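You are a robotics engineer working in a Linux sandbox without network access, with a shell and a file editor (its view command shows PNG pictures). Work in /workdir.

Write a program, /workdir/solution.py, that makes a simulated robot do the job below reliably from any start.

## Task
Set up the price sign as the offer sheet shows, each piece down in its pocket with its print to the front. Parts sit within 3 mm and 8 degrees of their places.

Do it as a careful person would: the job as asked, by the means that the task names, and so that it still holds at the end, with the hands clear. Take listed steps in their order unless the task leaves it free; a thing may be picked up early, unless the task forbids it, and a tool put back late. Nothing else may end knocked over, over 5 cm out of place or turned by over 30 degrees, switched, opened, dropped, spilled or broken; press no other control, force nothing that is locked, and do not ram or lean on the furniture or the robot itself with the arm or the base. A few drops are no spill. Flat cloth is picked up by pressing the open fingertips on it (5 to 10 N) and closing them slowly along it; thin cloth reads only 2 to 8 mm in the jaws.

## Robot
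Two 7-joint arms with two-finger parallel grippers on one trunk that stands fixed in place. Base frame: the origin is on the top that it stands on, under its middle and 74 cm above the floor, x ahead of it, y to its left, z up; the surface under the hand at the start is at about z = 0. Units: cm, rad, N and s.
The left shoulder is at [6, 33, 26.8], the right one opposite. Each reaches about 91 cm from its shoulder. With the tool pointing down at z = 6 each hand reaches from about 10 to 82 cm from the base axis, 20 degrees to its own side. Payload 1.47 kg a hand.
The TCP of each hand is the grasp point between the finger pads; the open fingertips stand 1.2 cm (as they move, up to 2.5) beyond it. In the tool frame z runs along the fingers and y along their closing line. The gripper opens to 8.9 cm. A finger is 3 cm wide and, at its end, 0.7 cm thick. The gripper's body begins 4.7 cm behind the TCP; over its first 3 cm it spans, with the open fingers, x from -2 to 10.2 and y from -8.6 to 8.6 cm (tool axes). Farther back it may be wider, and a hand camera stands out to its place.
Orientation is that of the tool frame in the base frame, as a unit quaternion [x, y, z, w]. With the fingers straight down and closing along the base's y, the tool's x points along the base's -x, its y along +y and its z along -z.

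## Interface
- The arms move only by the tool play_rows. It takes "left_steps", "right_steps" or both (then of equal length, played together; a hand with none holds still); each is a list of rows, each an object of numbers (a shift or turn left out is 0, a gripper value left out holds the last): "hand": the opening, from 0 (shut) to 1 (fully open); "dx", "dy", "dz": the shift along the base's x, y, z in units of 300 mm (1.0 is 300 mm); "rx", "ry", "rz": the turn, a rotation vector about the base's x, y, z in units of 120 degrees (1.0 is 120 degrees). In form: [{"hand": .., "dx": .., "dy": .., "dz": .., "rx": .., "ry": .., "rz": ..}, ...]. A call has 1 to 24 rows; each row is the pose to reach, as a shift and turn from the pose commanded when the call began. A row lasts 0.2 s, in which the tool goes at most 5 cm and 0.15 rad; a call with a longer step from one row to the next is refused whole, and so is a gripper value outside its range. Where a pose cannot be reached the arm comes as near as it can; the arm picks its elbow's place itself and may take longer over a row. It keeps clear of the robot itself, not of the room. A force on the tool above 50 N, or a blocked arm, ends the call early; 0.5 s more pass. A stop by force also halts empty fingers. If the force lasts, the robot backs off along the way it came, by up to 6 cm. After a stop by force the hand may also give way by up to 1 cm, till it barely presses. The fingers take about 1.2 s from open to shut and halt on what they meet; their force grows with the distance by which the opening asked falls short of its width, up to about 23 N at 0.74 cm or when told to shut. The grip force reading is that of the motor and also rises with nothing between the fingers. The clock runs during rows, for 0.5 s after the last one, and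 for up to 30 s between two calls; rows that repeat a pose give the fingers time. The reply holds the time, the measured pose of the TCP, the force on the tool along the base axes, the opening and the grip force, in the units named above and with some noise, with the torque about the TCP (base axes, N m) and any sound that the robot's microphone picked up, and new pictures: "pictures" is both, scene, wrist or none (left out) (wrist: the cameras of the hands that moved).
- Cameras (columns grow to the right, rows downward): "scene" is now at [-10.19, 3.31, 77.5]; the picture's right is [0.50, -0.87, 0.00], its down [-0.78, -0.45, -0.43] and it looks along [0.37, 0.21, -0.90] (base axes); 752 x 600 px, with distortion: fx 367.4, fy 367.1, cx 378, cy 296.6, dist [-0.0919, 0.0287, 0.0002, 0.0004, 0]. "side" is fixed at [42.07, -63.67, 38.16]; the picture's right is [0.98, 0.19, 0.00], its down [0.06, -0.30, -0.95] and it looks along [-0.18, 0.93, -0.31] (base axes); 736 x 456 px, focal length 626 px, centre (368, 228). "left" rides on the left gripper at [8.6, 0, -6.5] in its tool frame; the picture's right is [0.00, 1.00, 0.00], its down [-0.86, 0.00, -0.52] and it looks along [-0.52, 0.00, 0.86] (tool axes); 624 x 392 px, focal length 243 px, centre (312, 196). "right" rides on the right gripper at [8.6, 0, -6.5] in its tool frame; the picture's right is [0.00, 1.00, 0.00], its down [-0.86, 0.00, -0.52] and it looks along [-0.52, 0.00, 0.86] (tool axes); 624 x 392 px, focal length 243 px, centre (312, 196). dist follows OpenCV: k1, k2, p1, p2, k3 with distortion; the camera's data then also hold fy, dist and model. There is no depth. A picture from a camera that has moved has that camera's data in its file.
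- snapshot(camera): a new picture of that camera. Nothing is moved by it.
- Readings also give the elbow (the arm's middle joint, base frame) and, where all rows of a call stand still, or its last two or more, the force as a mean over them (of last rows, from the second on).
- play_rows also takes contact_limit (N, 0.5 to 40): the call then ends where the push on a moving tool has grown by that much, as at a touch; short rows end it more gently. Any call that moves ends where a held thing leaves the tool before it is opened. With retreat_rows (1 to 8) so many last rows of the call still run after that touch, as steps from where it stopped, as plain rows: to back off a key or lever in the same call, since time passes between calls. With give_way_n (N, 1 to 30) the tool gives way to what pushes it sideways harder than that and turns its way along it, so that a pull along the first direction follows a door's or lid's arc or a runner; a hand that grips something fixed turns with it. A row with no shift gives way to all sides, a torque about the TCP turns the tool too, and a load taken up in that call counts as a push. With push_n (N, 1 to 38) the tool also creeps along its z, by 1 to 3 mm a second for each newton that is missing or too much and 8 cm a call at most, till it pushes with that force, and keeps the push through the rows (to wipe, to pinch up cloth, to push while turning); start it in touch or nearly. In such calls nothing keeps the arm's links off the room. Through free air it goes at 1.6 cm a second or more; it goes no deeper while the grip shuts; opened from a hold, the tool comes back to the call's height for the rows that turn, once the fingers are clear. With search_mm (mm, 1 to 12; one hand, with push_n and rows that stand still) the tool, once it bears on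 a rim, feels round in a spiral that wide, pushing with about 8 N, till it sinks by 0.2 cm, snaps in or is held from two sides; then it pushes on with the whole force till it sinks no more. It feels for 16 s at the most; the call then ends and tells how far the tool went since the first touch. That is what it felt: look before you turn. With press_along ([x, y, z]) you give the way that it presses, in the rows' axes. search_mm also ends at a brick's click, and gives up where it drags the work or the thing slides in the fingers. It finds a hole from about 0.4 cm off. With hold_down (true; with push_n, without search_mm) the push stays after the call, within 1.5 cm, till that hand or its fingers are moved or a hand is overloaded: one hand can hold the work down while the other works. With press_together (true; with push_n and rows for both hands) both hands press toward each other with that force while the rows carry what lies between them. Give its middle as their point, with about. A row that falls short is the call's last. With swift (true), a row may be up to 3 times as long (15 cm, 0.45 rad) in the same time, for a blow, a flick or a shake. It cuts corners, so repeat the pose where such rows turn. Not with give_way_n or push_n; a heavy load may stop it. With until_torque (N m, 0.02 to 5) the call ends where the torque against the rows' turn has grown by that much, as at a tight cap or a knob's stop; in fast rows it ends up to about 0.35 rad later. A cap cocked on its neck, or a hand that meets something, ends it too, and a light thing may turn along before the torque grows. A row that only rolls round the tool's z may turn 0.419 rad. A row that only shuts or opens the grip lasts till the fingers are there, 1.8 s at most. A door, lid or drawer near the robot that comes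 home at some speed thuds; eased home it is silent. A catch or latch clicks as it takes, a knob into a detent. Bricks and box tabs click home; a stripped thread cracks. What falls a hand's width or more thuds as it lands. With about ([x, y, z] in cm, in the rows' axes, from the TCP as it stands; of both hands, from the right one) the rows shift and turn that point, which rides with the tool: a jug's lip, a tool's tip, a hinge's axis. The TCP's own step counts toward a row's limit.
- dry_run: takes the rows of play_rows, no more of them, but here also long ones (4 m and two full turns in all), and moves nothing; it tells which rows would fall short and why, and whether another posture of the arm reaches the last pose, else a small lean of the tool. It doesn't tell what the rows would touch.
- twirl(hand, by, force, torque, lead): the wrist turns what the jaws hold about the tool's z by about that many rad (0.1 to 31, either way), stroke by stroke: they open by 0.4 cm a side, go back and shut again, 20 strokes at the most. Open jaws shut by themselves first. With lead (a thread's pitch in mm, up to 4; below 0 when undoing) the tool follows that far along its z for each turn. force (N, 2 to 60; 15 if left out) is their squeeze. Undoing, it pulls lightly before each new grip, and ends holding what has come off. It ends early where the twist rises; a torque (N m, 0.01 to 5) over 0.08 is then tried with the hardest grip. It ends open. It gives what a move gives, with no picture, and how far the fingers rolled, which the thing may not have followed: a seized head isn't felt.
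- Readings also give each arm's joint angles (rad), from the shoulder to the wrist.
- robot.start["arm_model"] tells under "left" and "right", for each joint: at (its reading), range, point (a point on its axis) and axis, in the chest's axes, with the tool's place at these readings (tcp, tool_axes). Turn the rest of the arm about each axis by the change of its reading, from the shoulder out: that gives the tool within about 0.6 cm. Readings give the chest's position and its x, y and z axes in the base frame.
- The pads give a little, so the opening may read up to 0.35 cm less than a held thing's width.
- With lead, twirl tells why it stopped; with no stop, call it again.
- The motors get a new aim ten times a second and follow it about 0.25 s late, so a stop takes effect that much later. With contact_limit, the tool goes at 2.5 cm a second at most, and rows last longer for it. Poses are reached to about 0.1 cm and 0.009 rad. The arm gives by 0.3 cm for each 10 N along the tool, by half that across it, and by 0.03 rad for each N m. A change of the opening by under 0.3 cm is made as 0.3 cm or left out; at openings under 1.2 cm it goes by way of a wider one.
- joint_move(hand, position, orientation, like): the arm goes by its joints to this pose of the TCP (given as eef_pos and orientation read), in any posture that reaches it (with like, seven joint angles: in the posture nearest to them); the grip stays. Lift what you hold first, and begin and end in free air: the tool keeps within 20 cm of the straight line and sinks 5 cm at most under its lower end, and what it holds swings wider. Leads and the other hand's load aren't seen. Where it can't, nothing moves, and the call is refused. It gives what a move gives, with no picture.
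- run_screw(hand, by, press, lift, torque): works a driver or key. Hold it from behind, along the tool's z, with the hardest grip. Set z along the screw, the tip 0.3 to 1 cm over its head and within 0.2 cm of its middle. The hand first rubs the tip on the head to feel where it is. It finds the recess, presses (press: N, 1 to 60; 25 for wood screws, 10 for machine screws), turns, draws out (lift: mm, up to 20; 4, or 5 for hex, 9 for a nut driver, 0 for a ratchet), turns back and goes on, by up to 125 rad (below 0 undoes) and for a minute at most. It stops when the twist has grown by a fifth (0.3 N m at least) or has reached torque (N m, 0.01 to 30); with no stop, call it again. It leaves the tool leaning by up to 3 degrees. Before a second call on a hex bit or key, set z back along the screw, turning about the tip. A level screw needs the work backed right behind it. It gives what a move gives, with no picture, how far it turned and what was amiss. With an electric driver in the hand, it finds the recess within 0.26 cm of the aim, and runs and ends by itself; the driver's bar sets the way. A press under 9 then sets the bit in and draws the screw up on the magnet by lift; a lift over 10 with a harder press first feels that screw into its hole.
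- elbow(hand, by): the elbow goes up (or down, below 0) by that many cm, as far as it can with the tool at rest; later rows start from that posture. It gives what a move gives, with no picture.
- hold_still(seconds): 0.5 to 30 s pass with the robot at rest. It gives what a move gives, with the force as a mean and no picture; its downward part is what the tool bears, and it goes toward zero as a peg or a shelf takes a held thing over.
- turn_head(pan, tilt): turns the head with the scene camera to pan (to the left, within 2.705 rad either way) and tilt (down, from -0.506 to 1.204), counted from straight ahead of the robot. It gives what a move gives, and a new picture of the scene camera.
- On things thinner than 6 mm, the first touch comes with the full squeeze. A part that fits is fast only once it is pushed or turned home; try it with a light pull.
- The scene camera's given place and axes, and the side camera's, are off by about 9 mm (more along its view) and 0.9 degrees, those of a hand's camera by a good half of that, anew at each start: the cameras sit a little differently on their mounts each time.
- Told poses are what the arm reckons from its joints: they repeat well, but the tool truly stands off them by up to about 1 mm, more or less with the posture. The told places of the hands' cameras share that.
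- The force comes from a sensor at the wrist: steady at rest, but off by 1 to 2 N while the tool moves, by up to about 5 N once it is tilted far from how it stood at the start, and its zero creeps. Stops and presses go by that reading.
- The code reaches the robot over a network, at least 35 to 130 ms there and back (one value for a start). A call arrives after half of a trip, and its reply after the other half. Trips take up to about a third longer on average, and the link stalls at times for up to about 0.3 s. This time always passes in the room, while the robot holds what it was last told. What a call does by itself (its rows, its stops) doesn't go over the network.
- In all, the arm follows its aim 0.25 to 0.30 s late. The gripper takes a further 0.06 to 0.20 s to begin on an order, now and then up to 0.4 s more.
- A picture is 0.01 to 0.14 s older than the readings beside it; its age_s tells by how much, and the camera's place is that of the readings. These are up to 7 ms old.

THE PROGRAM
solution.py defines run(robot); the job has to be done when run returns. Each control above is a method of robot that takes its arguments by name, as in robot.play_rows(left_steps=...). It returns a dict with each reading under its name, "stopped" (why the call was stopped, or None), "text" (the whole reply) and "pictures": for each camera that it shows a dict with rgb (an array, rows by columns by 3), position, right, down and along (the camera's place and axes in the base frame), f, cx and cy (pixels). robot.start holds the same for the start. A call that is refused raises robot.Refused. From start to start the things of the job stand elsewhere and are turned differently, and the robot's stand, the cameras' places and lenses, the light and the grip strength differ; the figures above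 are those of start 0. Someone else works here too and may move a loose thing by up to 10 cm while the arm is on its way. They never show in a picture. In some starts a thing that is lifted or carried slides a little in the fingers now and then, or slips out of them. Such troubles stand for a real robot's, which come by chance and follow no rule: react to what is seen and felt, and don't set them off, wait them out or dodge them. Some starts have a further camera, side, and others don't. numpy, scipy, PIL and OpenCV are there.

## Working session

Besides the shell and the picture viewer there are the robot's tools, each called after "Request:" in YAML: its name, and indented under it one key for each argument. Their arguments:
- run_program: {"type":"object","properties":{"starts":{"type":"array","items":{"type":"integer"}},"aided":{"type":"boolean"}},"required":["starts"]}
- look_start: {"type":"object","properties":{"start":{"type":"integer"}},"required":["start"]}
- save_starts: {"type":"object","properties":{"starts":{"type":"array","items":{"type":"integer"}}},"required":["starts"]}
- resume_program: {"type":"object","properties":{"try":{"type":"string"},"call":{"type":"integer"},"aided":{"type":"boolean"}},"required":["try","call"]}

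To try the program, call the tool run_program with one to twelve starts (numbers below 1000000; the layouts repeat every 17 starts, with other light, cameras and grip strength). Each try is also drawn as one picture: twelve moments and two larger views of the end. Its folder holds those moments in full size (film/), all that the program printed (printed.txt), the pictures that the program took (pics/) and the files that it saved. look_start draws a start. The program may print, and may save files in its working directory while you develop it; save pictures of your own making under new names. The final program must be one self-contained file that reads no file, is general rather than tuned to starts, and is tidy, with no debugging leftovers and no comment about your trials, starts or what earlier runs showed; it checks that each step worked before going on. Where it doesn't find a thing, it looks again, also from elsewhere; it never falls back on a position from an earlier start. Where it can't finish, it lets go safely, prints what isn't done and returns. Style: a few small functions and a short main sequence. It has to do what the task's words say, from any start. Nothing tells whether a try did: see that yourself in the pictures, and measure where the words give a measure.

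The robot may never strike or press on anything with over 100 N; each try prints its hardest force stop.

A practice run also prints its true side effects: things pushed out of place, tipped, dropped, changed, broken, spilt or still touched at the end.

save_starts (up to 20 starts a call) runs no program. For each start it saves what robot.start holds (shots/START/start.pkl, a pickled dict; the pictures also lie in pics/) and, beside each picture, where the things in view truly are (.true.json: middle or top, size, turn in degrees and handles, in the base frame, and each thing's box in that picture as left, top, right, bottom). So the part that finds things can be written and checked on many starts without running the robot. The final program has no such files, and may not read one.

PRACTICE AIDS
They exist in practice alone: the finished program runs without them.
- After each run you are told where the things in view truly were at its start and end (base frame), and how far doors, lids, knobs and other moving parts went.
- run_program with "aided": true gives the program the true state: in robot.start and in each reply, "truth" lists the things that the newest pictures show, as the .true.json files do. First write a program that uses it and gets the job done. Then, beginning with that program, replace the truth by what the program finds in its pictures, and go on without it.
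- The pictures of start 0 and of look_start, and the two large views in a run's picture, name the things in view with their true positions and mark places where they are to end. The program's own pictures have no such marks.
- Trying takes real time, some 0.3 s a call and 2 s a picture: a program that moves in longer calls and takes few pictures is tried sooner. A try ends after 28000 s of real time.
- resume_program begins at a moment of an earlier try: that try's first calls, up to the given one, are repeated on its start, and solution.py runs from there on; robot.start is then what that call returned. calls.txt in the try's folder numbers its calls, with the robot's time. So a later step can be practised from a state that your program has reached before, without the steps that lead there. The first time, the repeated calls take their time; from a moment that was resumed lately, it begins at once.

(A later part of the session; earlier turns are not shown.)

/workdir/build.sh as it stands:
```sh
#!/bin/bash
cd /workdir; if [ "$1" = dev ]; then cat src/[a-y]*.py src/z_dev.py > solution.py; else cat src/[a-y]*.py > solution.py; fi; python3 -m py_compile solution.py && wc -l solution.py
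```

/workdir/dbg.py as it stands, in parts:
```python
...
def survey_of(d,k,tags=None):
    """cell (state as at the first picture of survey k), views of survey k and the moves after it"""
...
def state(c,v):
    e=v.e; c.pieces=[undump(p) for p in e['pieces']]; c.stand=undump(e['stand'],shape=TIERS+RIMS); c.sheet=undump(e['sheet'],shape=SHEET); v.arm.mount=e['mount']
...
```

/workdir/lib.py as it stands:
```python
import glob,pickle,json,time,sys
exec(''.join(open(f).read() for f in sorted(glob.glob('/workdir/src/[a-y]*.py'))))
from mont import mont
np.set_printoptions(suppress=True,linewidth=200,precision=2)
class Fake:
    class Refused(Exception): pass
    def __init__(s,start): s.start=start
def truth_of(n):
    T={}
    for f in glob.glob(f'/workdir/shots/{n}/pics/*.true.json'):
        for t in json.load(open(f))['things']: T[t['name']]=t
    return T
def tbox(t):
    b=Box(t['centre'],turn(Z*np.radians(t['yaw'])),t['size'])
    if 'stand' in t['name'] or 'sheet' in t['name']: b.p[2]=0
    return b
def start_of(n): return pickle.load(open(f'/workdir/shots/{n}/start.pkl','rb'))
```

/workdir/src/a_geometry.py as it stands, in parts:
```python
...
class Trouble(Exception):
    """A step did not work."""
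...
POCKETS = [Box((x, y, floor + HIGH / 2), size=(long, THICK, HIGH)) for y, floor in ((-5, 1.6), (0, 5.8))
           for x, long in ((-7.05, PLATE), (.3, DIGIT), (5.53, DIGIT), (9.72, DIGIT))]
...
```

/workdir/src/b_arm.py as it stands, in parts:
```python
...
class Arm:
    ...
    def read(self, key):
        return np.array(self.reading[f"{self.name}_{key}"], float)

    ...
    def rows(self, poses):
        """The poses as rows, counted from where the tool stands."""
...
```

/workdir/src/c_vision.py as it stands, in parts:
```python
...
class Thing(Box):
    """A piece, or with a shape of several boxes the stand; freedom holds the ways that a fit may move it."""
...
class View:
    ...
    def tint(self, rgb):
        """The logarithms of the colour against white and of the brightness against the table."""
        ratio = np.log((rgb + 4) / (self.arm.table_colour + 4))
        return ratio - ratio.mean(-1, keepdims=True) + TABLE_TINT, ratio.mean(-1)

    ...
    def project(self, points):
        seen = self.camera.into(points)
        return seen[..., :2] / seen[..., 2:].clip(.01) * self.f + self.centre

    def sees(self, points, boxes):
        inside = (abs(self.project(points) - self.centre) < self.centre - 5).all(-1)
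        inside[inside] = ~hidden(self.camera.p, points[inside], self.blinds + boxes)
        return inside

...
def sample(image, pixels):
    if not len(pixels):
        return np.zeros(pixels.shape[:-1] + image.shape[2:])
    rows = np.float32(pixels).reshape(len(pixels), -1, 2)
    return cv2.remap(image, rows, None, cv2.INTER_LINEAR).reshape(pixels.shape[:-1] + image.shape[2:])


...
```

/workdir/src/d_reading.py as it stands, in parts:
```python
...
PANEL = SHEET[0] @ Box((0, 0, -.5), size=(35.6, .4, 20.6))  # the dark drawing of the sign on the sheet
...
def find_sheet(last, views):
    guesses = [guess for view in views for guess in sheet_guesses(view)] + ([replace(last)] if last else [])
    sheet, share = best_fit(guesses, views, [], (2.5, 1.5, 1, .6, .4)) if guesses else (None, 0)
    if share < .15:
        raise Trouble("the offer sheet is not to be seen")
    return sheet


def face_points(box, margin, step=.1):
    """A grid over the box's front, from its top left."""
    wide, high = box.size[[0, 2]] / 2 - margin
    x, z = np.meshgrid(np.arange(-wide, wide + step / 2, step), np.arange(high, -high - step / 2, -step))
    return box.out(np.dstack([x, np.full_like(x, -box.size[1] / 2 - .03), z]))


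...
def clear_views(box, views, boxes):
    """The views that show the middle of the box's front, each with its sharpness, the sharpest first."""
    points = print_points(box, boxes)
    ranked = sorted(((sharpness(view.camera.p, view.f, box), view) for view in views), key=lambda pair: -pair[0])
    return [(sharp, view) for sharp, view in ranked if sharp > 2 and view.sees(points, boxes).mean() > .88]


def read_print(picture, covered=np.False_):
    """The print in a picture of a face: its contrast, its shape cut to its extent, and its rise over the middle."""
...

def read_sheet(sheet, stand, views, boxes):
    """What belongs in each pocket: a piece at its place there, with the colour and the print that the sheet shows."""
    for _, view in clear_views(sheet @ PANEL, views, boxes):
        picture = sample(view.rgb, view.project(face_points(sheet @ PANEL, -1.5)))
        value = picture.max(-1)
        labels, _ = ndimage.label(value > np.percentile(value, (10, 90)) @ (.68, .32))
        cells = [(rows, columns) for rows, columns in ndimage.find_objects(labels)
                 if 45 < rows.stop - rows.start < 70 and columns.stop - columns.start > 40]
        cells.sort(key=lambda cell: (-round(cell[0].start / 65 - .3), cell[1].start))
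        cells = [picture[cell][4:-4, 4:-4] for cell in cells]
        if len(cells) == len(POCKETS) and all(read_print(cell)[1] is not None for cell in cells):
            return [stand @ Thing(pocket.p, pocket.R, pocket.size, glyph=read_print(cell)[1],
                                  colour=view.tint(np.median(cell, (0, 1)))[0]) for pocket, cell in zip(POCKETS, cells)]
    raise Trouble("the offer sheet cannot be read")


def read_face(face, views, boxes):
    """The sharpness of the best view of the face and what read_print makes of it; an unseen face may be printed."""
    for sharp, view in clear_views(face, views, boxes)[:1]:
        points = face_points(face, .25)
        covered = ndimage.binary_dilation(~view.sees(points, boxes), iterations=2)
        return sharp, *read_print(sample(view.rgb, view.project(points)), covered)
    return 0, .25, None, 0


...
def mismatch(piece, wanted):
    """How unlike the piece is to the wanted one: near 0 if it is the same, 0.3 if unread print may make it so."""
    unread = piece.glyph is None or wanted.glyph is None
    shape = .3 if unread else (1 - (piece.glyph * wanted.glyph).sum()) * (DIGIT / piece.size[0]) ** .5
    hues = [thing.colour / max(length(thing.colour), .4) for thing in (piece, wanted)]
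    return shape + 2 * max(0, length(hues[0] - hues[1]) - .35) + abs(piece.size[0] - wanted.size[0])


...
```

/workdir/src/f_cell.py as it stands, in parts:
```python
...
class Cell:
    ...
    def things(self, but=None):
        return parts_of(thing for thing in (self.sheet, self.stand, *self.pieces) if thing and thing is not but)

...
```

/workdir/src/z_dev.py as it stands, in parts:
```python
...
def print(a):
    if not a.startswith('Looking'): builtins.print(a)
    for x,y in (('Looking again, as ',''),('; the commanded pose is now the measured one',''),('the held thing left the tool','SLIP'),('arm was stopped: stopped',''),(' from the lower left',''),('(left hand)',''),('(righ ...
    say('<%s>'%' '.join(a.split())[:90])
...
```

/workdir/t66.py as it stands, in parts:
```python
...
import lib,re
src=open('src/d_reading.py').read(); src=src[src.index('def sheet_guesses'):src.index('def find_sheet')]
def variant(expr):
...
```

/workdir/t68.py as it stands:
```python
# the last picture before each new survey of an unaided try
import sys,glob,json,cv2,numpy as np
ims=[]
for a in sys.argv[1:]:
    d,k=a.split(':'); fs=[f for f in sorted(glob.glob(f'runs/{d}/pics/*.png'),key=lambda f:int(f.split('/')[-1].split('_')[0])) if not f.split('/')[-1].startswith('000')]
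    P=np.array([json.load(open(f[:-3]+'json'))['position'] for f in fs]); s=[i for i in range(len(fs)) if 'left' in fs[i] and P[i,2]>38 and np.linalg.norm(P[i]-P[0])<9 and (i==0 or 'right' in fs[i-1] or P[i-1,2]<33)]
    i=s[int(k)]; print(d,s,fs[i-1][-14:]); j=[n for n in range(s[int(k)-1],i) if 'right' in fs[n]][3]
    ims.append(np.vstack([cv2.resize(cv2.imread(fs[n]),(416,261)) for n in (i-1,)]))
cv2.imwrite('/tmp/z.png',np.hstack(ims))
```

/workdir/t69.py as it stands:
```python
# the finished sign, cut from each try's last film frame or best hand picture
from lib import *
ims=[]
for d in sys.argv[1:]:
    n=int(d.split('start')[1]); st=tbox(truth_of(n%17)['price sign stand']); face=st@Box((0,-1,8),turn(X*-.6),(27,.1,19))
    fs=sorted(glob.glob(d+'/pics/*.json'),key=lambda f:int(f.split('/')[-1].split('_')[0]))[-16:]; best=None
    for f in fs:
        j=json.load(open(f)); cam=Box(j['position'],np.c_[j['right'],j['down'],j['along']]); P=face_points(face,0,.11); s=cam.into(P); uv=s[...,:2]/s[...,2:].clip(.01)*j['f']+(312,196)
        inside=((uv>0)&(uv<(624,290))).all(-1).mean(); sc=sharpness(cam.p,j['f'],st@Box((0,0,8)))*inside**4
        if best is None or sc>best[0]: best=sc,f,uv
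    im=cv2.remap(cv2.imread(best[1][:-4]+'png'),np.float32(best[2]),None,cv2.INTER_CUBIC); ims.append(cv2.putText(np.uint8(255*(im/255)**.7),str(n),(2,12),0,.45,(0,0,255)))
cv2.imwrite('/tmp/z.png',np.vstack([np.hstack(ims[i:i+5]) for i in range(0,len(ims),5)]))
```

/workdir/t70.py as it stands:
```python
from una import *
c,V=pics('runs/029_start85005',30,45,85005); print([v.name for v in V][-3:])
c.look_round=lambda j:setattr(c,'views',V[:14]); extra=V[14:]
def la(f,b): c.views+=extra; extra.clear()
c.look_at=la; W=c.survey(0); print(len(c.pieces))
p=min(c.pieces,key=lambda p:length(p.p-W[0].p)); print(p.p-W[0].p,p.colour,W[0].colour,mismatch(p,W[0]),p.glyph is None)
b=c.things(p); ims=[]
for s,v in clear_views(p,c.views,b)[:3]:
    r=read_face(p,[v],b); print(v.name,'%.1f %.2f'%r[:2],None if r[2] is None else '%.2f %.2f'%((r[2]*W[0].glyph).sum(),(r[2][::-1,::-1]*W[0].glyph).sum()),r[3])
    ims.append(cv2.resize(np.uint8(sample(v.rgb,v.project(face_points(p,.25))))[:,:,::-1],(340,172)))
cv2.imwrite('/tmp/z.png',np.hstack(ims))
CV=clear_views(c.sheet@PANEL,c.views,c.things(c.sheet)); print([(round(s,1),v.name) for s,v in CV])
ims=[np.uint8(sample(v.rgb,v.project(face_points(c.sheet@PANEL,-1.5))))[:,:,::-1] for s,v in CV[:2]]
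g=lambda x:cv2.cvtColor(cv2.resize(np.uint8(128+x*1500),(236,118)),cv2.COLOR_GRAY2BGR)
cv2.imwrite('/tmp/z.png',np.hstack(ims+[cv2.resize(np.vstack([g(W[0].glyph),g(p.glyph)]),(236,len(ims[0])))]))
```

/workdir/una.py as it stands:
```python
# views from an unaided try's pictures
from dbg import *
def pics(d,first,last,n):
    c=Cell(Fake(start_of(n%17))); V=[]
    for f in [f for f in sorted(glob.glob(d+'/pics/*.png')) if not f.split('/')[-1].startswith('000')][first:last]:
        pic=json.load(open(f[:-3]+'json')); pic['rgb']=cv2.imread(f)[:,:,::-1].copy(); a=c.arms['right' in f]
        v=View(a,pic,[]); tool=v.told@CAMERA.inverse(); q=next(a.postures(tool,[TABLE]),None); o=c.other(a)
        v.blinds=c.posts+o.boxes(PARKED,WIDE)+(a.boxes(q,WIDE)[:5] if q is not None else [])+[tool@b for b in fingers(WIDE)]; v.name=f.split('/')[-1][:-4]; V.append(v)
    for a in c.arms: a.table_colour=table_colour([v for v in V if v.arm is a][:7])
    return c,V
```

View /tmp/z.png

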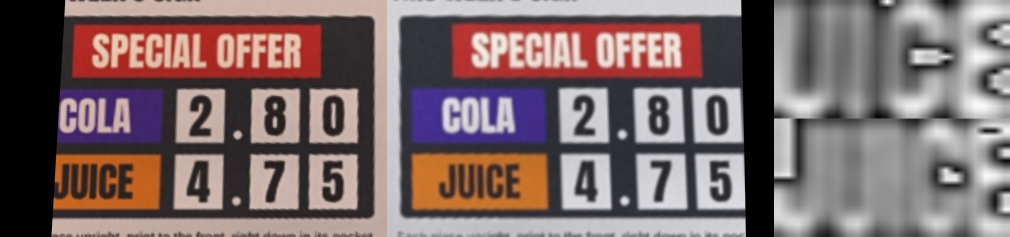

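```bash
cd /workdir && cat > /tmp/e.py <<'E'
s=open('src/d_reading.py').read(); a=s.index('def read_sheet'); b=s.index('def read_face')
open('/tmp/old_read.py','w').write(s[a:b])
s=s[:a]+'''def sheet_cells(picture):
    """The rows and columns of the cells in a picture of the sheet's drawing, in the order of the pockets, if it shows them all."""
    value = picture.max(-1)
    labels, _ = ndimage.label(value > np.percentile(value, (10, 90)) @ (.68, .32))
    cells = [np.s_[rows.start + 4:rows.stop - 4, columns.start + 4:columns.stop - 4] for rows, columns in ndimage.find_objects(labels)
             if 45 < rows.stop - rows.start < 70 and columns.stop - columns.start > 40]
    return sorted(cells, key=lambda cell: (-round(cell[0].start / 65 - .36), cell[1].start)) * (len(cells) == len(POCKETS))


def read_sheet(sheet, stand, views, boxes):
    """What belongs in each pocket: a piece at its place there, with the colour and the print of the sheet's cell, seen whole."""
    points, wanted = face_points(sheet @ PANEL, -1.5), {}
    for _, view in clear_views(sheet @ PANEL, views, boxes):
        picture = sample(view.rgb, view.project(points))
        for pocket, cell in zip(POCKETS, sheet_cells(picture)):
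            glyph, colour = read_print(picture[cell])[1], view.tint(np.median(picture[cell], (0, 1)))[0]
            if glyph is not None and view.sees(points[cell], boxes).all():
                wanted.setdefault(pocket, stand @ Thing(pocket.p, pocket.R, pocket.size, glyph=glyph, colour=colour))
    if len(wanted) < len(POCKETS):
        raise Trouble("the offer sheet cannot be read")
    return [wanted[pocket] for pocket in POCKETS]


'''+s[b:]
open('src/d_reading.py','w').write(s)
E
python3 /tmp/e.py; cat > t71.py <<'E'
from dbg import *
import lib
g=dict(lib.__dict__); exec(open('/tmp/old_read.py').read(),g); F={'old':g['read_sheet'],'new':read_sheet}; ref=None; S=collections.Counter()
for d in sys.argv[1:]:
  for k in range(1,20):
    if not glob.glob(f'{d}/s/{k}.pkl'): break
    c,V=survey_of(d,k); own=[v for v in V if v.tag in('look_round','look_at')]; later=[v for v in V if v.tag!='look_round']
    if later: state(c,later[-1])
    if c.sheet is None: continue
    c.sheet=find_sheet(c.sheet,own); S['n']+=1
    for name,f in F.items():
        try: W=f(c.sheet,c.stand,own,c.things(c.sheet))
        except Trouble: S[name+' unread']+=1; print(d[-10:],k,name,'unread',flush=True); continue
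        ref=ref or W; m=[mismatch(a,b) for a,b in zip(W,ref)]
        if max(m)>.12: S[name+' poor']+=1; print(d[-10:],k,name,np.argmax(m),'%.2f'%max(m),flush=True)
print(dict(S))
E
(OMP_NUM_THREADS=1 timeout 500 python3 t71.py runs/024_start* runs/022_start19 > /tmp/a.txt 2>&1 & OMP_NUM_THREADS=1 timeout 500 python3 t71.py runs/022_start{32,31,28} runs/023_start* > /tmp/b.txt 2>&1; wait); cat /tmp/a.txt /tmp/b.txt | paste - - -
```

```text
{'n': 37}	22_start31 3 old 1 0.12	22_start31 3 new 1 0.12
22_start31 7 old 1 0.13	22_start31 7 new 1 0.13	23_start26 2 old 1 0.16
23_start26 2 new 1 0.16	23_start27 2 old 1 0.14	23_start27 2 new 1 0.14
23_start27 7 old 1 0.13	23_start27 7 new 1 0.13	{'n': 53, 'old poor': 5, 'new poor': 5}
```

```bash
cd /workdir && OMP_NUM_THREADS=1 timeout 400 python3 t70.py | sed -n 2,4p; ./build.sh && md5sum solution.py && awk 'length>135' solution.py | wc -l && rm -rf src_bak4 && cp -r src src_bak4
```

```text
13
[-0.01 -0.06 -0.01] [ 0.57  0.03 -0.61] [ 0.68  0.14 -0.82] 0.024304094644892554 False
231_left 7.5 0.67 0.96 0.08 4.5
1385 solution.py
e05fafc4a1bd80622b94a29a81f2eaab  solution.py
0
```

Request:
run_program:
  starts: [153000,170003,187006,204008,221013,238014,255015,272011,289009,306016]

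```text
start 153000: the program ran to its end; ended at 518 s after 298 calls; force stops 0; side effects: none; picture: runs/030_start153000/film.png
truly, at the start (base frame, cm): offer header middle [18.6, 42.0, 2.4], turned 94.0 degrees; cola plate middle [47.3, 23.1, 2.4], turned 102.0 degrees; number two block middle [15.6, 12.3, 2.4], turned 52.0 degrees; number eight block middle [29.9, -9.4, 2.4], turned 95.0 degrees; number zero block middle [44.9, 12.5, 2.4], turned 98.0 degrees; juice plate middle [46.1, 41.6, 2.4], turned 105.0 degrees; number four block middle [52.5, 9.0, 2.4], turned 150.0 degrees; number seven block middle [32.0, 3.6, 2.4], turned 71.0 degrees; number five block middle [10.9, -14.0, 2.4], turned -97.0 degrees; price sign stand middle [32.0, 20.3, 5.5], turned -90.0 degrees; water plate middle [32.5, 41.5, 2.4], turned -85.0 degrees; number one block middle [31.2, -14.5, 2.4], turned -93.0 degrees; tea plate middle [23.2, 55.5, 2.4], turned -83.0 degrees; number three block middle [23.0, -7.0, 2.4], turned -90.0 degrees; offer sheet middle [67.8, 25.7, 13.3], turned -84.0 degrees
truly, at the end (base frame, cm): offer header middle [37.0, 20.3, 12.4], turned -90.0 degrees; cola plate middle [32.0, 27.4, 8.2], turned -90.0 degrees; number two block middle [31.9, 20.0, 8.2], turned -90.0 degrees; number eight block middle [31.9, 14.9, 8.2], turned -90.0 degrees; number zero block middle [32.0, 10.6, 8.2], turned -90.0 degrees; juice plate middle [26.9, 27.4, 4.0], turned -90.0 degrees; number four block middle [27.0, 20.0, 4.0], turned -90.0 degrees; number seven block middle [27.0, 14.8, 4.0], turned -90.0 degrees; number five block middle [27.0, 10.6, 4.0], turned -90.0 degrees; tea plate middle [23.2, 55.5, 2.4], turned -83.0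 degrees
The sign is set up.

start 170003: the program ran to its end; ended at 1328 s after 769 calls; force stops 0; side effects: none; picture: runs/030_start170003/film.png
truly, at the start (base frame, cm): offer header middle [39.2, 31.2, 2.4], turned -24.0 degrees; cola plate middle [5.6, 9.2, 2.4], turned 12.0 degrees; number two block middle [27.5, -38.5, 2.4], turned -18.0 degrees; number eight block middle [45.0, -27.6, 2.4], turned 43.0 degrees; number zero block middle [46.5, -6.2, 2.4], turned 173.0 degrees; juice plate middle [38.7, 17.5, 2.4], turned 124.0 degrees; number four block middle [25.4, -13.2, 2.4], turned -168.0 degrees; number seven block middle [11.2, -21.2, 2.4], turned 96.0 degrees; number five block middle [12.1, -4.3, 2.4], turned -71.0 degrees; number one block middle [26.2, -29.5, 2.4], turned -93.0 degrees; price sign stand middle [27.0, 5.3, 5.5], turned -90.0 degrees; number three block middle [18.0, -22.0, 2.4], turned -90.0 degrees; offer sheet middle [62.6, 8.6, 13.3], turned -92.0 degrees; water plate middle [27.5, 26.5, 2.4], turned -85.0 degrees
truly, at the end (base frame, cm): offer header middle [32.0, 5.2, 12.4], turned -90.0 degrees; cola plate middle [26.9, 12.2, 8.2], turned -90.0 degrees; number two block middle [27.0, 4.9, 8.2], turned -90.0 degrees; number eight block middle [27.0, -0.3, 8.2], turned -89.0 degrees; number zero block middle [27.1, -4.5, 8.2], turned -90.0 degrees; juice plate middle [22.0, 12.2, 4.0], turned -90.0 degrees; number four block middle [22.0, 4.8, 4.0], turned -90.0 degrees; number seven block middle [22.0, -0.3, 4.0], turned -89.0 degrees; number five block middle [22.0, -4.6, 4.0], turned -90.0 degrees; tea plate middle [18.2, 40.5, 2.4], turned -83.0 degrees
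Looking again, as a piece is not where it should be.
Looking again, as feeling for a pocket may have shifted the stand.
Looking again, as feeling for a pocket may have shifted the stand.
Looking again, as the right arm was stopped: stopped in row 6 (right hand): the held thing left the tool; the commanded pose is now the measured one.
Looking again, as the left arm was stopped: stopped in row 13 (left hand): the held thing left the tool; the commanded pose is now the measured one.
Looking again, as feeling for a pocket may have shifted the stand.
Looking again, as a piece is not where it should be.
Looking again, as a piece is not where it should be.
The sign is set up.

start 187006: the program ran to its end; ended at 718 s after 423 calls; force stops 0; side effects: none; picture: runs/030_start187006/film.png
truly, at the start (base frame, cm): offer header middle [42.4, 11.5, 2.4], turned -83.0 degrees; cola plate middle [42.9, 40.9, 2.4], turned 129.0 degrees; number two block middle [45.4, -3.6, 2.4], turned -2.0 degrees; number eight block middle [20.8, -8.9, 2.4], turned -104.0 degrees; number zero block middle [2.9, -12.2, 2.4], turned -170.0 degrees; juice plate middle [35.0, 54.5, 2.4], turned 15.0 degrees; number four block middle [44.8, -8.9, 2.4], turned -91.0 degrees; number seven block middle [54.7, -13.3, 2.4], turned 134.0 degrees; number five block middle [36.1, -33.8, 2.4], turned -69.0 degrees; price sign stand middle [32.0, 10.3, 5.5], turned -90.0 degrees; number one block middle [31.2, -24.5, 2.4], turned -93.0 degrees; number three block middle [23.0, -17.0, 2.4], turned -90.0 degrees; offer sheet middle [59.3, 19.3, 13.3], turned -91.0 degrees; water plate middle [32.5, 31.5, 2.4], turned -85.0 degrees
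truly, at the end (base frame, cm): offer header middle [37.0, 10.4, 12.4], turned -90.0 degrees; cola plate middle [32.0, 17.4, 8.2], turned -90.0 degrees; number two block middle [32.0, 10.0, 8.2], turned -90.0 degrees; number eight block middle [32.0, 4.8, 8.2], turned -90.0 degrees; number zero block middle [32.0, 0.6, 8.2], turned -90.0 degrees; juice plate middle [27.0, 17.3, 4.0], turned -90.0 degrees; number four block middle [27.0, 10.1, 4.0], turned -90.0 degrees; number seven block middle [27.0, 4.9, 4.0], turned -90.0 degrees; number five block middle [27.0, 0.6, 4.0], turned -90.0 degrees; tea plate middle [23.2, 45.5, 2.4], turned -83.0 degrees
Looking again, as feeling for a pocket may have shifted the stand.
The sign is set up.

start 204008: the program ran to its end; ended at 716 s after 405 calls; force stops 0; side effects: none; picture: runs/030_start204008/film.png
truly, at the start (base frame, cm): offer header middle [50.3, 0.9, 2.4], turned 68.0 degrees; cola plate middle [39.4, 1.3, 2.4], turned 53.0 degrees; number two block middle [10.3, -56.6, 2.4], turned -63.0 degrees; number eight block middle [44.2, -30.8, 2.4], turned 118.0 degrees; number zero block middle [20.8, -17.9, 2.4], turned 57.0 degrees; juice plate middle [8.7, -12.9, 2.4], turned -143.0 degrees; number four block middle [49.8, -27.4, 2.4], turned -10.0 degrees; number seven block middle [41.0, -42.4, 2.4], turned 94.0 degrees; number five block middle [22.4, -36.3, 2.4], turned -4.0 degrees; price sign stand middle [32.0, -19.7, 5.5], turned -90.0 degrees; water plate middle [32.5, 1.5, 2.4], turned -85.0 degrees; number one block middle [31.2, -54.5, 2.4], turned -93.0 degrees; number three block middle [23.0, -47.0, 2.4], turned -90.0 degrees; offer sheet middle [67.9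, -11.9, 13.3], turned -89.0 degrees; tea plate middle [23.2, 15.5, 2.4], turned -83.0 degrees
truly, at the end (base frame, cm): offer header middle [37.0, -19.7, 12.4], turned -90.0 degrees; cola plate middle [32.0, -12.7, 8.2], turned -89.0 degrees; number two block middle [32.0, -20.0, 8.2], turned -90.0 degrees; number eight block middle [32.0, -25.2, 8.2], turned -90.0 degrees; number zero block middle [32.0, -29.3, 8.2], turned -90.0 degrees; juice plate middle [27.0, -12.7, 4.0], turned -90.0 degrees; number four block middle [27.0, -20.0, 4.0], turned -90.0 degrees; number seven block middle [27.0, -25.2, 4.0], turned -90.0 degrees; number five block middle [27.0, -29.4, 4.0], turned -90.0 degrees; number three block middle [23.0, -47.0, 2.4], turned -90.0 degrees; number one block middle [31.2, -54.5, 2.4], turned -93.0 degrees
Looking again, as the right arm was stopped: stopped in row 24 (right hand): the held thing left the tool; the commanded pose is now the measured one.
Looking again, as feeling for a pocket may have shifted the stand.
The sign is set up.

start 221013: the program ran to its end; ended at 591 s after 368 calls; force stops 0; side effects: none; picture: runs/030_start221013/film.png
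truly, at the start (base frame, cm): offer header middle [46.7, 37.2, 2.4], turned -110.0 degrees; cola plate middle [15.2, 15.7, 2.4], turned -108.0 degrees; number two block middle [8.1, -18.4, 2.4], turned 173.0 degrees; number eight block middle [5.4, -6.9, 2.4], turned -51.0 degrees; number zero block middle [18.0, -11.6, 2.4], turned -170.0 degrees; juice plate middle [44.9, 3.1, 2.4], turned 1.0 degrees; number four block middle [18.8, 4.4, 2.4], turned -137.0 degrees; number seven block middle [50.0, -21.5, 2.4], turned 100.0 degrees; number five block middle [41.9, -4.2, 2.4], turned 88.0 degrees; water plate middle [32.5, 31.5, 2.4], turned -85.0 degrees; price sign stand middle [32.0, 10.3, 5.5], turned -90.0 degrees; number one block middle [31.2, -24.5, 2.4], turned -93.0 degrees; number three block middle [23.0, -17.0, 2.4], turned -90.0 degrees; offer sheet middle [65.4, 8.3, 13.3], turned -87.0 degrees; tea plate middle [23.2, 45.5, 2.4], turned -83.0 degrees
truly, at the end (base frame, cm): offer header middle [37.1, 10.4, 12.4], turned -90.0 degrees; cola plate middle [32.0, 17.4, 8.2], turned -90.0 degrees; number two block middle [32.0, 10.1, 8.2], turned -90.0 degrees; number eight block middle [32.1, 4.8, 8.2], turned -90.0 degrees; number zero block middle [32.0, 0.7, 8.2], turned -90.0 degrees; juice plate middle [27.0, 17.3, 4.0], turned -90.0 degrees; number four block middle [27.0, 10.0, 4.0], turned -90.0 degrees; number seven block middle [27.0, 4.9, 4.0], turned -90.0 degrees; number five block middle [27.1, 0.7, 4.0], turned -90.0 degrees; tea plate middle [23.2, 45.5, 2.4], turned -83.0 degrees
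The sign is set up.

start 238014: the program ran to its end; ended at 557 s after 315 calls; force stops 0; side effects: none; picture: runs/030_start238014/film.png
truly, at the start (base frame, cm): offer header middle [43.6, 29.1, 2.4], turned -70.0 degrees; cola plate middle [25.7, 44.7, 2.4], turned 155.0 degrees; number two block middle [44.4, -13.8, 2.4], turned -151.0 degrees; number eight block middle [39.3, -16.5, 2.4], turned 174.0 degrees; number zero block middle [27.0, -26.8, 2.4], turned -96.0 degrees; juice plate middle [20.4, 24.9, 2.4], turned 50.0 degrees; number four block middle [45.9, -8.3, 2.4], turned 155.0 degrees; number seven block middle [7.8, -12.5, 2.4], turned 53.0 degrees; number five block middle [13.6, 5.1, 2.4], turned -140.0 degrees; water plate middle [32.5, 21.5, 2.4], turned -85.0 degrees; price sign stand middle [32.0, 0.3, 5.5], turned -90.0 degrees; offer sheet middle [65.5, 1.0, 13.3], turned -100.0 degrees; number one block middle [31.2, -34.5, 2.4], turned -93.0 degrees; number three block middle [23.0, -27.0, 2.4], turned -90.0 degrees; tea plate middle [23.2, 35.5, 2.4], turned -83.0 degrees
truly, at the end (base frame, cm): offer header middle [37.0, 0.3, 12.4], turned -90.0 degrees; cola plate middle [32.0, 7.4, 8.2], turned -90.0 degrees; number two block middle [32.0, 0.0, 8.2], turned -90.0 degrees; number eight block middle [32.1, -5.2, 8.2], turned -90.0 degrees; number zero block middle [32.0, -9.4, 8.2], turned -91.0 degrees; juice plate middle [27.0, 7.4, 4.0], turned -90.0 degrees; number four block middle [27.0, 0.0, 4.0], turned -90.0 degrees; number seven block middle [27.1, -5.2, 4.0], turned -90.0 degrees; number five block middle [27.0, -9.4, 4.0], turned -90.0 degrees; tea plate middle [23.2, 35.5,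 2.4], turned -83.0 degrees
The sign is set up.

start 255015: the program ran to its end; ended at 598 s after 337 calls; force stops 0; side effects: none; picture: runs/030_start255015/film.png
truly, at the start (base frame, cm): offer header middle [50.9, 27.7, 2.4], turned 71.0 degrees; cola plate middle [8.9, 11.3, 2.4], turned 171.0 degrees; number two block middle [35.7, -28.6, 2.4], turned -71.0 degrees; number eight block middle [13.3, -0.1, 2.4], turned -136.0 degrees; number zero block middle [44.1, -4.8, 2.4], turned -49.0 degrees; juice plate middle [-2.3, 13.4, 2.4], turned -90.0 degrees; number four block middle [34.1, -20.5, 2.4], turned 54.0 degrees; number seven block middle [41.7, -18.0, 2.4], turned -177.0 degrees; number five block middle [26.4, -24.3, 2.4], turned -104.0 degrees; price sign stand middle [27.0, 5.3, 5.5], turned -90.0 degrees; water plate middle [27.5, 26.5, 2.4], turned -85.0 degrees; number one block middle [26.2, -29.5, 2.4], turned -93.0 degrees; offer sheet middle [59.9, -4.6, 13.3], turned -94.0 degrees; number three block middle [18.0, -22.0, 2.4], turned -90.0 degrees; tea plate middle [18.2, 40.5, 2.4], turned -83.0 degrees
truly, at the end (base frame, cm): offer header middle [32.0, 5.4, 12.4], turned -90.0 degrees; cola plate middle [27.0, 12.4, 8.2], turned -90.0 degrees; number two block middle [27.0, 5.0, 8.2], turned -90.0 degrees; number eight block middle [27.0, -0.2, 8.2], turned -90.0 degrees; number zero block middle [27.0, -4.3, 8.2], turned -90.0 degrees; juice plate middle [22.0, 12.3, 4.0], turned -90.0 degrees; number four block middle [22.0, 5.0, 4.0], turned -89.0 degrees; number seven block middle [22.0, -0.2, 4.0], turned -90.0 degrees; number five block middle [22.1, -4.4, 4.0], turned -90.0 degrees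; tea plate middle [18.2, 40.5, 2.4], turned -83.0 degrees
The sign is set up.

start 272011: the program ran to its end; ended at 1160 s after 587 calls; force stops 0; side effects: none; picture: runs/030_start272011/film.png
truly, at the start (base frame, cm): offer header middle [38.3, 25.7, 2.4], turned 27.0 degrees; cola plate middle [42.3, 8.5, 2.4], turned 96.0 degrees; number two block middle [0.2, -23.2, 2.4], turned 178.0 degrees; number eight block middle [44.8, -29.0, 2.4], turned 30.0 degrees; number zero block middle [27.6, -31.9, 2.4], turned -177.0 degrees; juice plate middle [43.9, -2.9, 2.4], turned -110.0 degrees; number four block middle [35.9, -48.5, 2.4], turned -20.0 degrees; number seven block middle [42.3, -18.5, 2.4], turned 61.0 degrees; number five block middle [9.0, -50.7, 2.4], turned -126.0 degrees; number one block middle [26.2, -49.5, 2.4], turned -93.0 degrees; price sign stand middle [27.0, -14.7, 5.5], turned -90.0 degrees; water plate middle [27.5, 6.5, 2.4], turned -85.0 degrees; number three block middle [18.0, -42.0, 2.4], turned -90.0 degrees; offer sheet middle [60.0, -21.9, 13.3], turned -95.0 degrees; tea plate middle [18.2, 20.5, 2.4], turned -83.0 degrees
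truly, at the end (base frame, cm): offer header middle [32.0, -14.7, 12.4], turned -90.0 degrees; cola plate middle [27.0, -7.7, 8.2], turned -90.0 degrees; number two block middle [27.0, -15.0, 8.2], turned -89.0 degrees; number eight block middle [27.0, -20.2, 8.2], turned -90.0 degrees; number zero block middle [27.0, -24.4, 8.2], turned -89.0 degrees; juice plate middle [22.0, -7.7, 4.0], turned -90.0 degrees; number four block middle [22.0, -15.0, 4.0], turned -90.0 degrees; number seven block middle [22.1, -20.3, 4.0], turned -90.0 degrees; number five block middle [22.0, -24.5, 4.0], turned -90.0 degrees; number three block middle [18.0, -42.0, 2.4], turned -90.0 degrees; number one block middle [26.2, -49.5, 2.4], turned -93.0 degrees
Looking again, as feeling for a pocket may have shifted the stand.
The sign is set up.

start 289009: the program ran to its end; ended at 495 s after 301 calls; force stops 0; side effects: none; picture: runs/030_start289009/film.png
truly, at the start (base frame, cm): offer header middle [14.3, 12.4, 2.4], turned -175.0 degrees; cola plate middle [40.9, 38.1, 2.4], turned -59.0 degrees; number two block middle [49.3, 19.2, 2.4], turned -41.0 degrees; number eight block middle [36.3, -7.6, 2.4], turned 19.0 degrees; number zero block middle [44.6, -17.2, 2.4], turned 52.0 degrees; juice plate middle [47.6, 10.4, 2.4], turned 77.0 degrees; number four block middle [46.6, -2.4, 2.4], turned 87.0 degrees; number seven block middle [31.3, -30.3, 2.4], turned 163.0 degrees; number five block middle [16.1, -16.8, 2.4], turned -158.0 degrees; price sign stand middle [32.0, 10.3, 5.5], turned -90.0 degrees; offer sheet middle [65.7, 18.9, 13.3], turned -81.0 degrees; number one block middle [31.2, -24.5, 2.4], turned -93.0 degrees; number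 three block middle [23.0, -17.0, 2.4], turned -90.0 degrees; water plate middle [32.5, 31.5, 2.4], turned -85.0 degrees
truly, at the end (base frame, cm): offer header middle [37.0, 10.2, 12.4], turned -90.0 degrees; cola plate middle [32.0, 17.3, 8.2], turned -90.0 degrees; number two block middle [32.0, 10.0, 8.2], turned -90.0 degrees; number eight block middle [32.0, 4.8, 8.2], turned -90.0 degrees; number zero block middle [32.1, 0.6, 8.2], turned -90.0 degrees; juice plate middle [27.0, 17.3, 4.0], turned -90.0 degrees; number four block middle [27.0, 10.0, 4.0], turned -90.0 degrees; number seven block middle [27.0, 4.8, 4.0], turned -90.0 degrees; number five block middle [27.0, 0.6, 4.0], turned -90.0 degrees; tea plate middle [23.2, 45.5, 2.4], turned -83.0 degrees
The sign is set up.

start 306016: the program ran to its end; ended at 526 s after 305 calls; force stops 0; side effects: none; picture: runs/030_start306016/film.png
truly, at the start (base frame, cm): offer header middle [45.5, 16.5, 2.4], turned 68.0 degrees; cola plate middle [28.0, 51.2, 2.4], turned -101.0 degrees; number two block middle [48.9, -9.9, 2.4], turned -159.0 degrees; number eight block middle [49.7, -15.1, 2.4], turned 152.0 degrees; number zero block middle [12.5, -16.1, 2.4], turned -134.0 degrees; juice plate middle [36.4, 43.0, 2.4], turned 26.0 degrees; number four block middle [17.1, -22.4, 2.4], turned 176.0 degrees; number seven block middle [31.3, -7.7, 2.4], turned -134.0 degrees; number five block middle [31.9, -16.6, 2.4], turned 47.0 degrees; price sign stand middle [32.0, 10.3, 5.5], turned -90.0 degrees; offer sheet middle [61.4, 17.8, 13.3], turned -92.0 degrees; number one block middle [31.2, -24.5, 2.4], turned -93.0 degrees; water plate middle [32.5, 31.5,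 2.4], turned -85.0 degrees; number three block middle [23.0, -17.0, 2.4], turned -90.0 degrees
truly, at the end (base frame, cm): offer header middle [37.0, 10.4, 12.4], turned -90.0 degrees; cola plate middle [32.0, 17.4, 8.2], turned -90.0 degrees; number two block middle [32.0, 10.1, 8.2], turned -90.0 degrees; number eight block middle [32.0, 4.8, 8.2], turned -90.0 degrees; number zero block middle [32.0, 0.6, 8.2], turned -90.0 degrees; juice plate middle [27.0, 17.3, 4.0], turned -90.0 degrees; number four block middle [27.0, 10.0, 4.0], turned -90.0 degrees; number seven block middle [27.0, 4.8, 4.0], turned -90.0 degrees; number five block middle [27.0, 0.6, 4.0], turned -90.0 degrees; tea plate middle [23.2, 45.5, 2.4], turned -83.0 degrees
Looking again, as feeling for a pocket may have shifted the stand.
The sign is set up.
```

```bash
cd /workdir && md5sum solution.py runs/030_start170003/solution.py | cut -c1-32; timeout 100 python3 t68.py 030_start170003:1 030_start170003:-2 030_start170003:-3 | cut -c1-120; cp /tmp/z.png /tmp/y.png; timeout 200 python3 t69.py runs/030_start*; python3 -c "
import cv2,numpy as np
a,b=cv2.imread('/tmp/z.png'),cv2.imread('/tmp/y.png'); b=cv2.resize(b,(a.shape[1],b.shape[0]*a.shape[1]//b.shape[1])); cv2.imwrite('/tmp/z.png',np.vstack([a,b]))"; for d in runs/030_start*; do echo -n "$(grep -c 'left the tool' $d/printed.txt)/$(grep -c feeling $d/printed.txt) "; done
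```

```text
e05fafc4a1bd80622b94a29a81f2eaab
e05fafc4a1bd80622b94a29a81f2eaab
030_start170003 [0, 29, 49, 66, 82, 97, 113, 135, 151, 169, 187] s/186_left.png
030_start170003 [0, 29, 49, 66, 82, 97, 113, 135, 151, 169, 187] /724_right.png
030_start170003 [0, 29, 49, 66, 82, 97, 113, 135, 151, 169, 187] /656_right.png
0/0 2/3 0/1 1/1 0/0 0/0 0/0 0/1 0/0 0/1 
```

View /tmp/z.png

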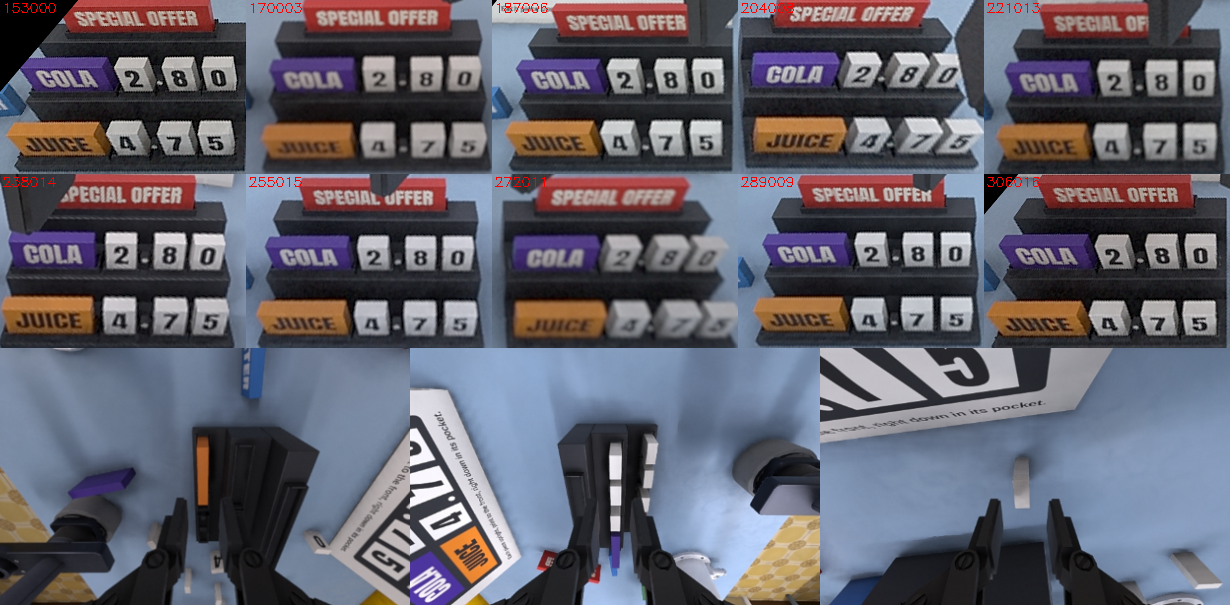

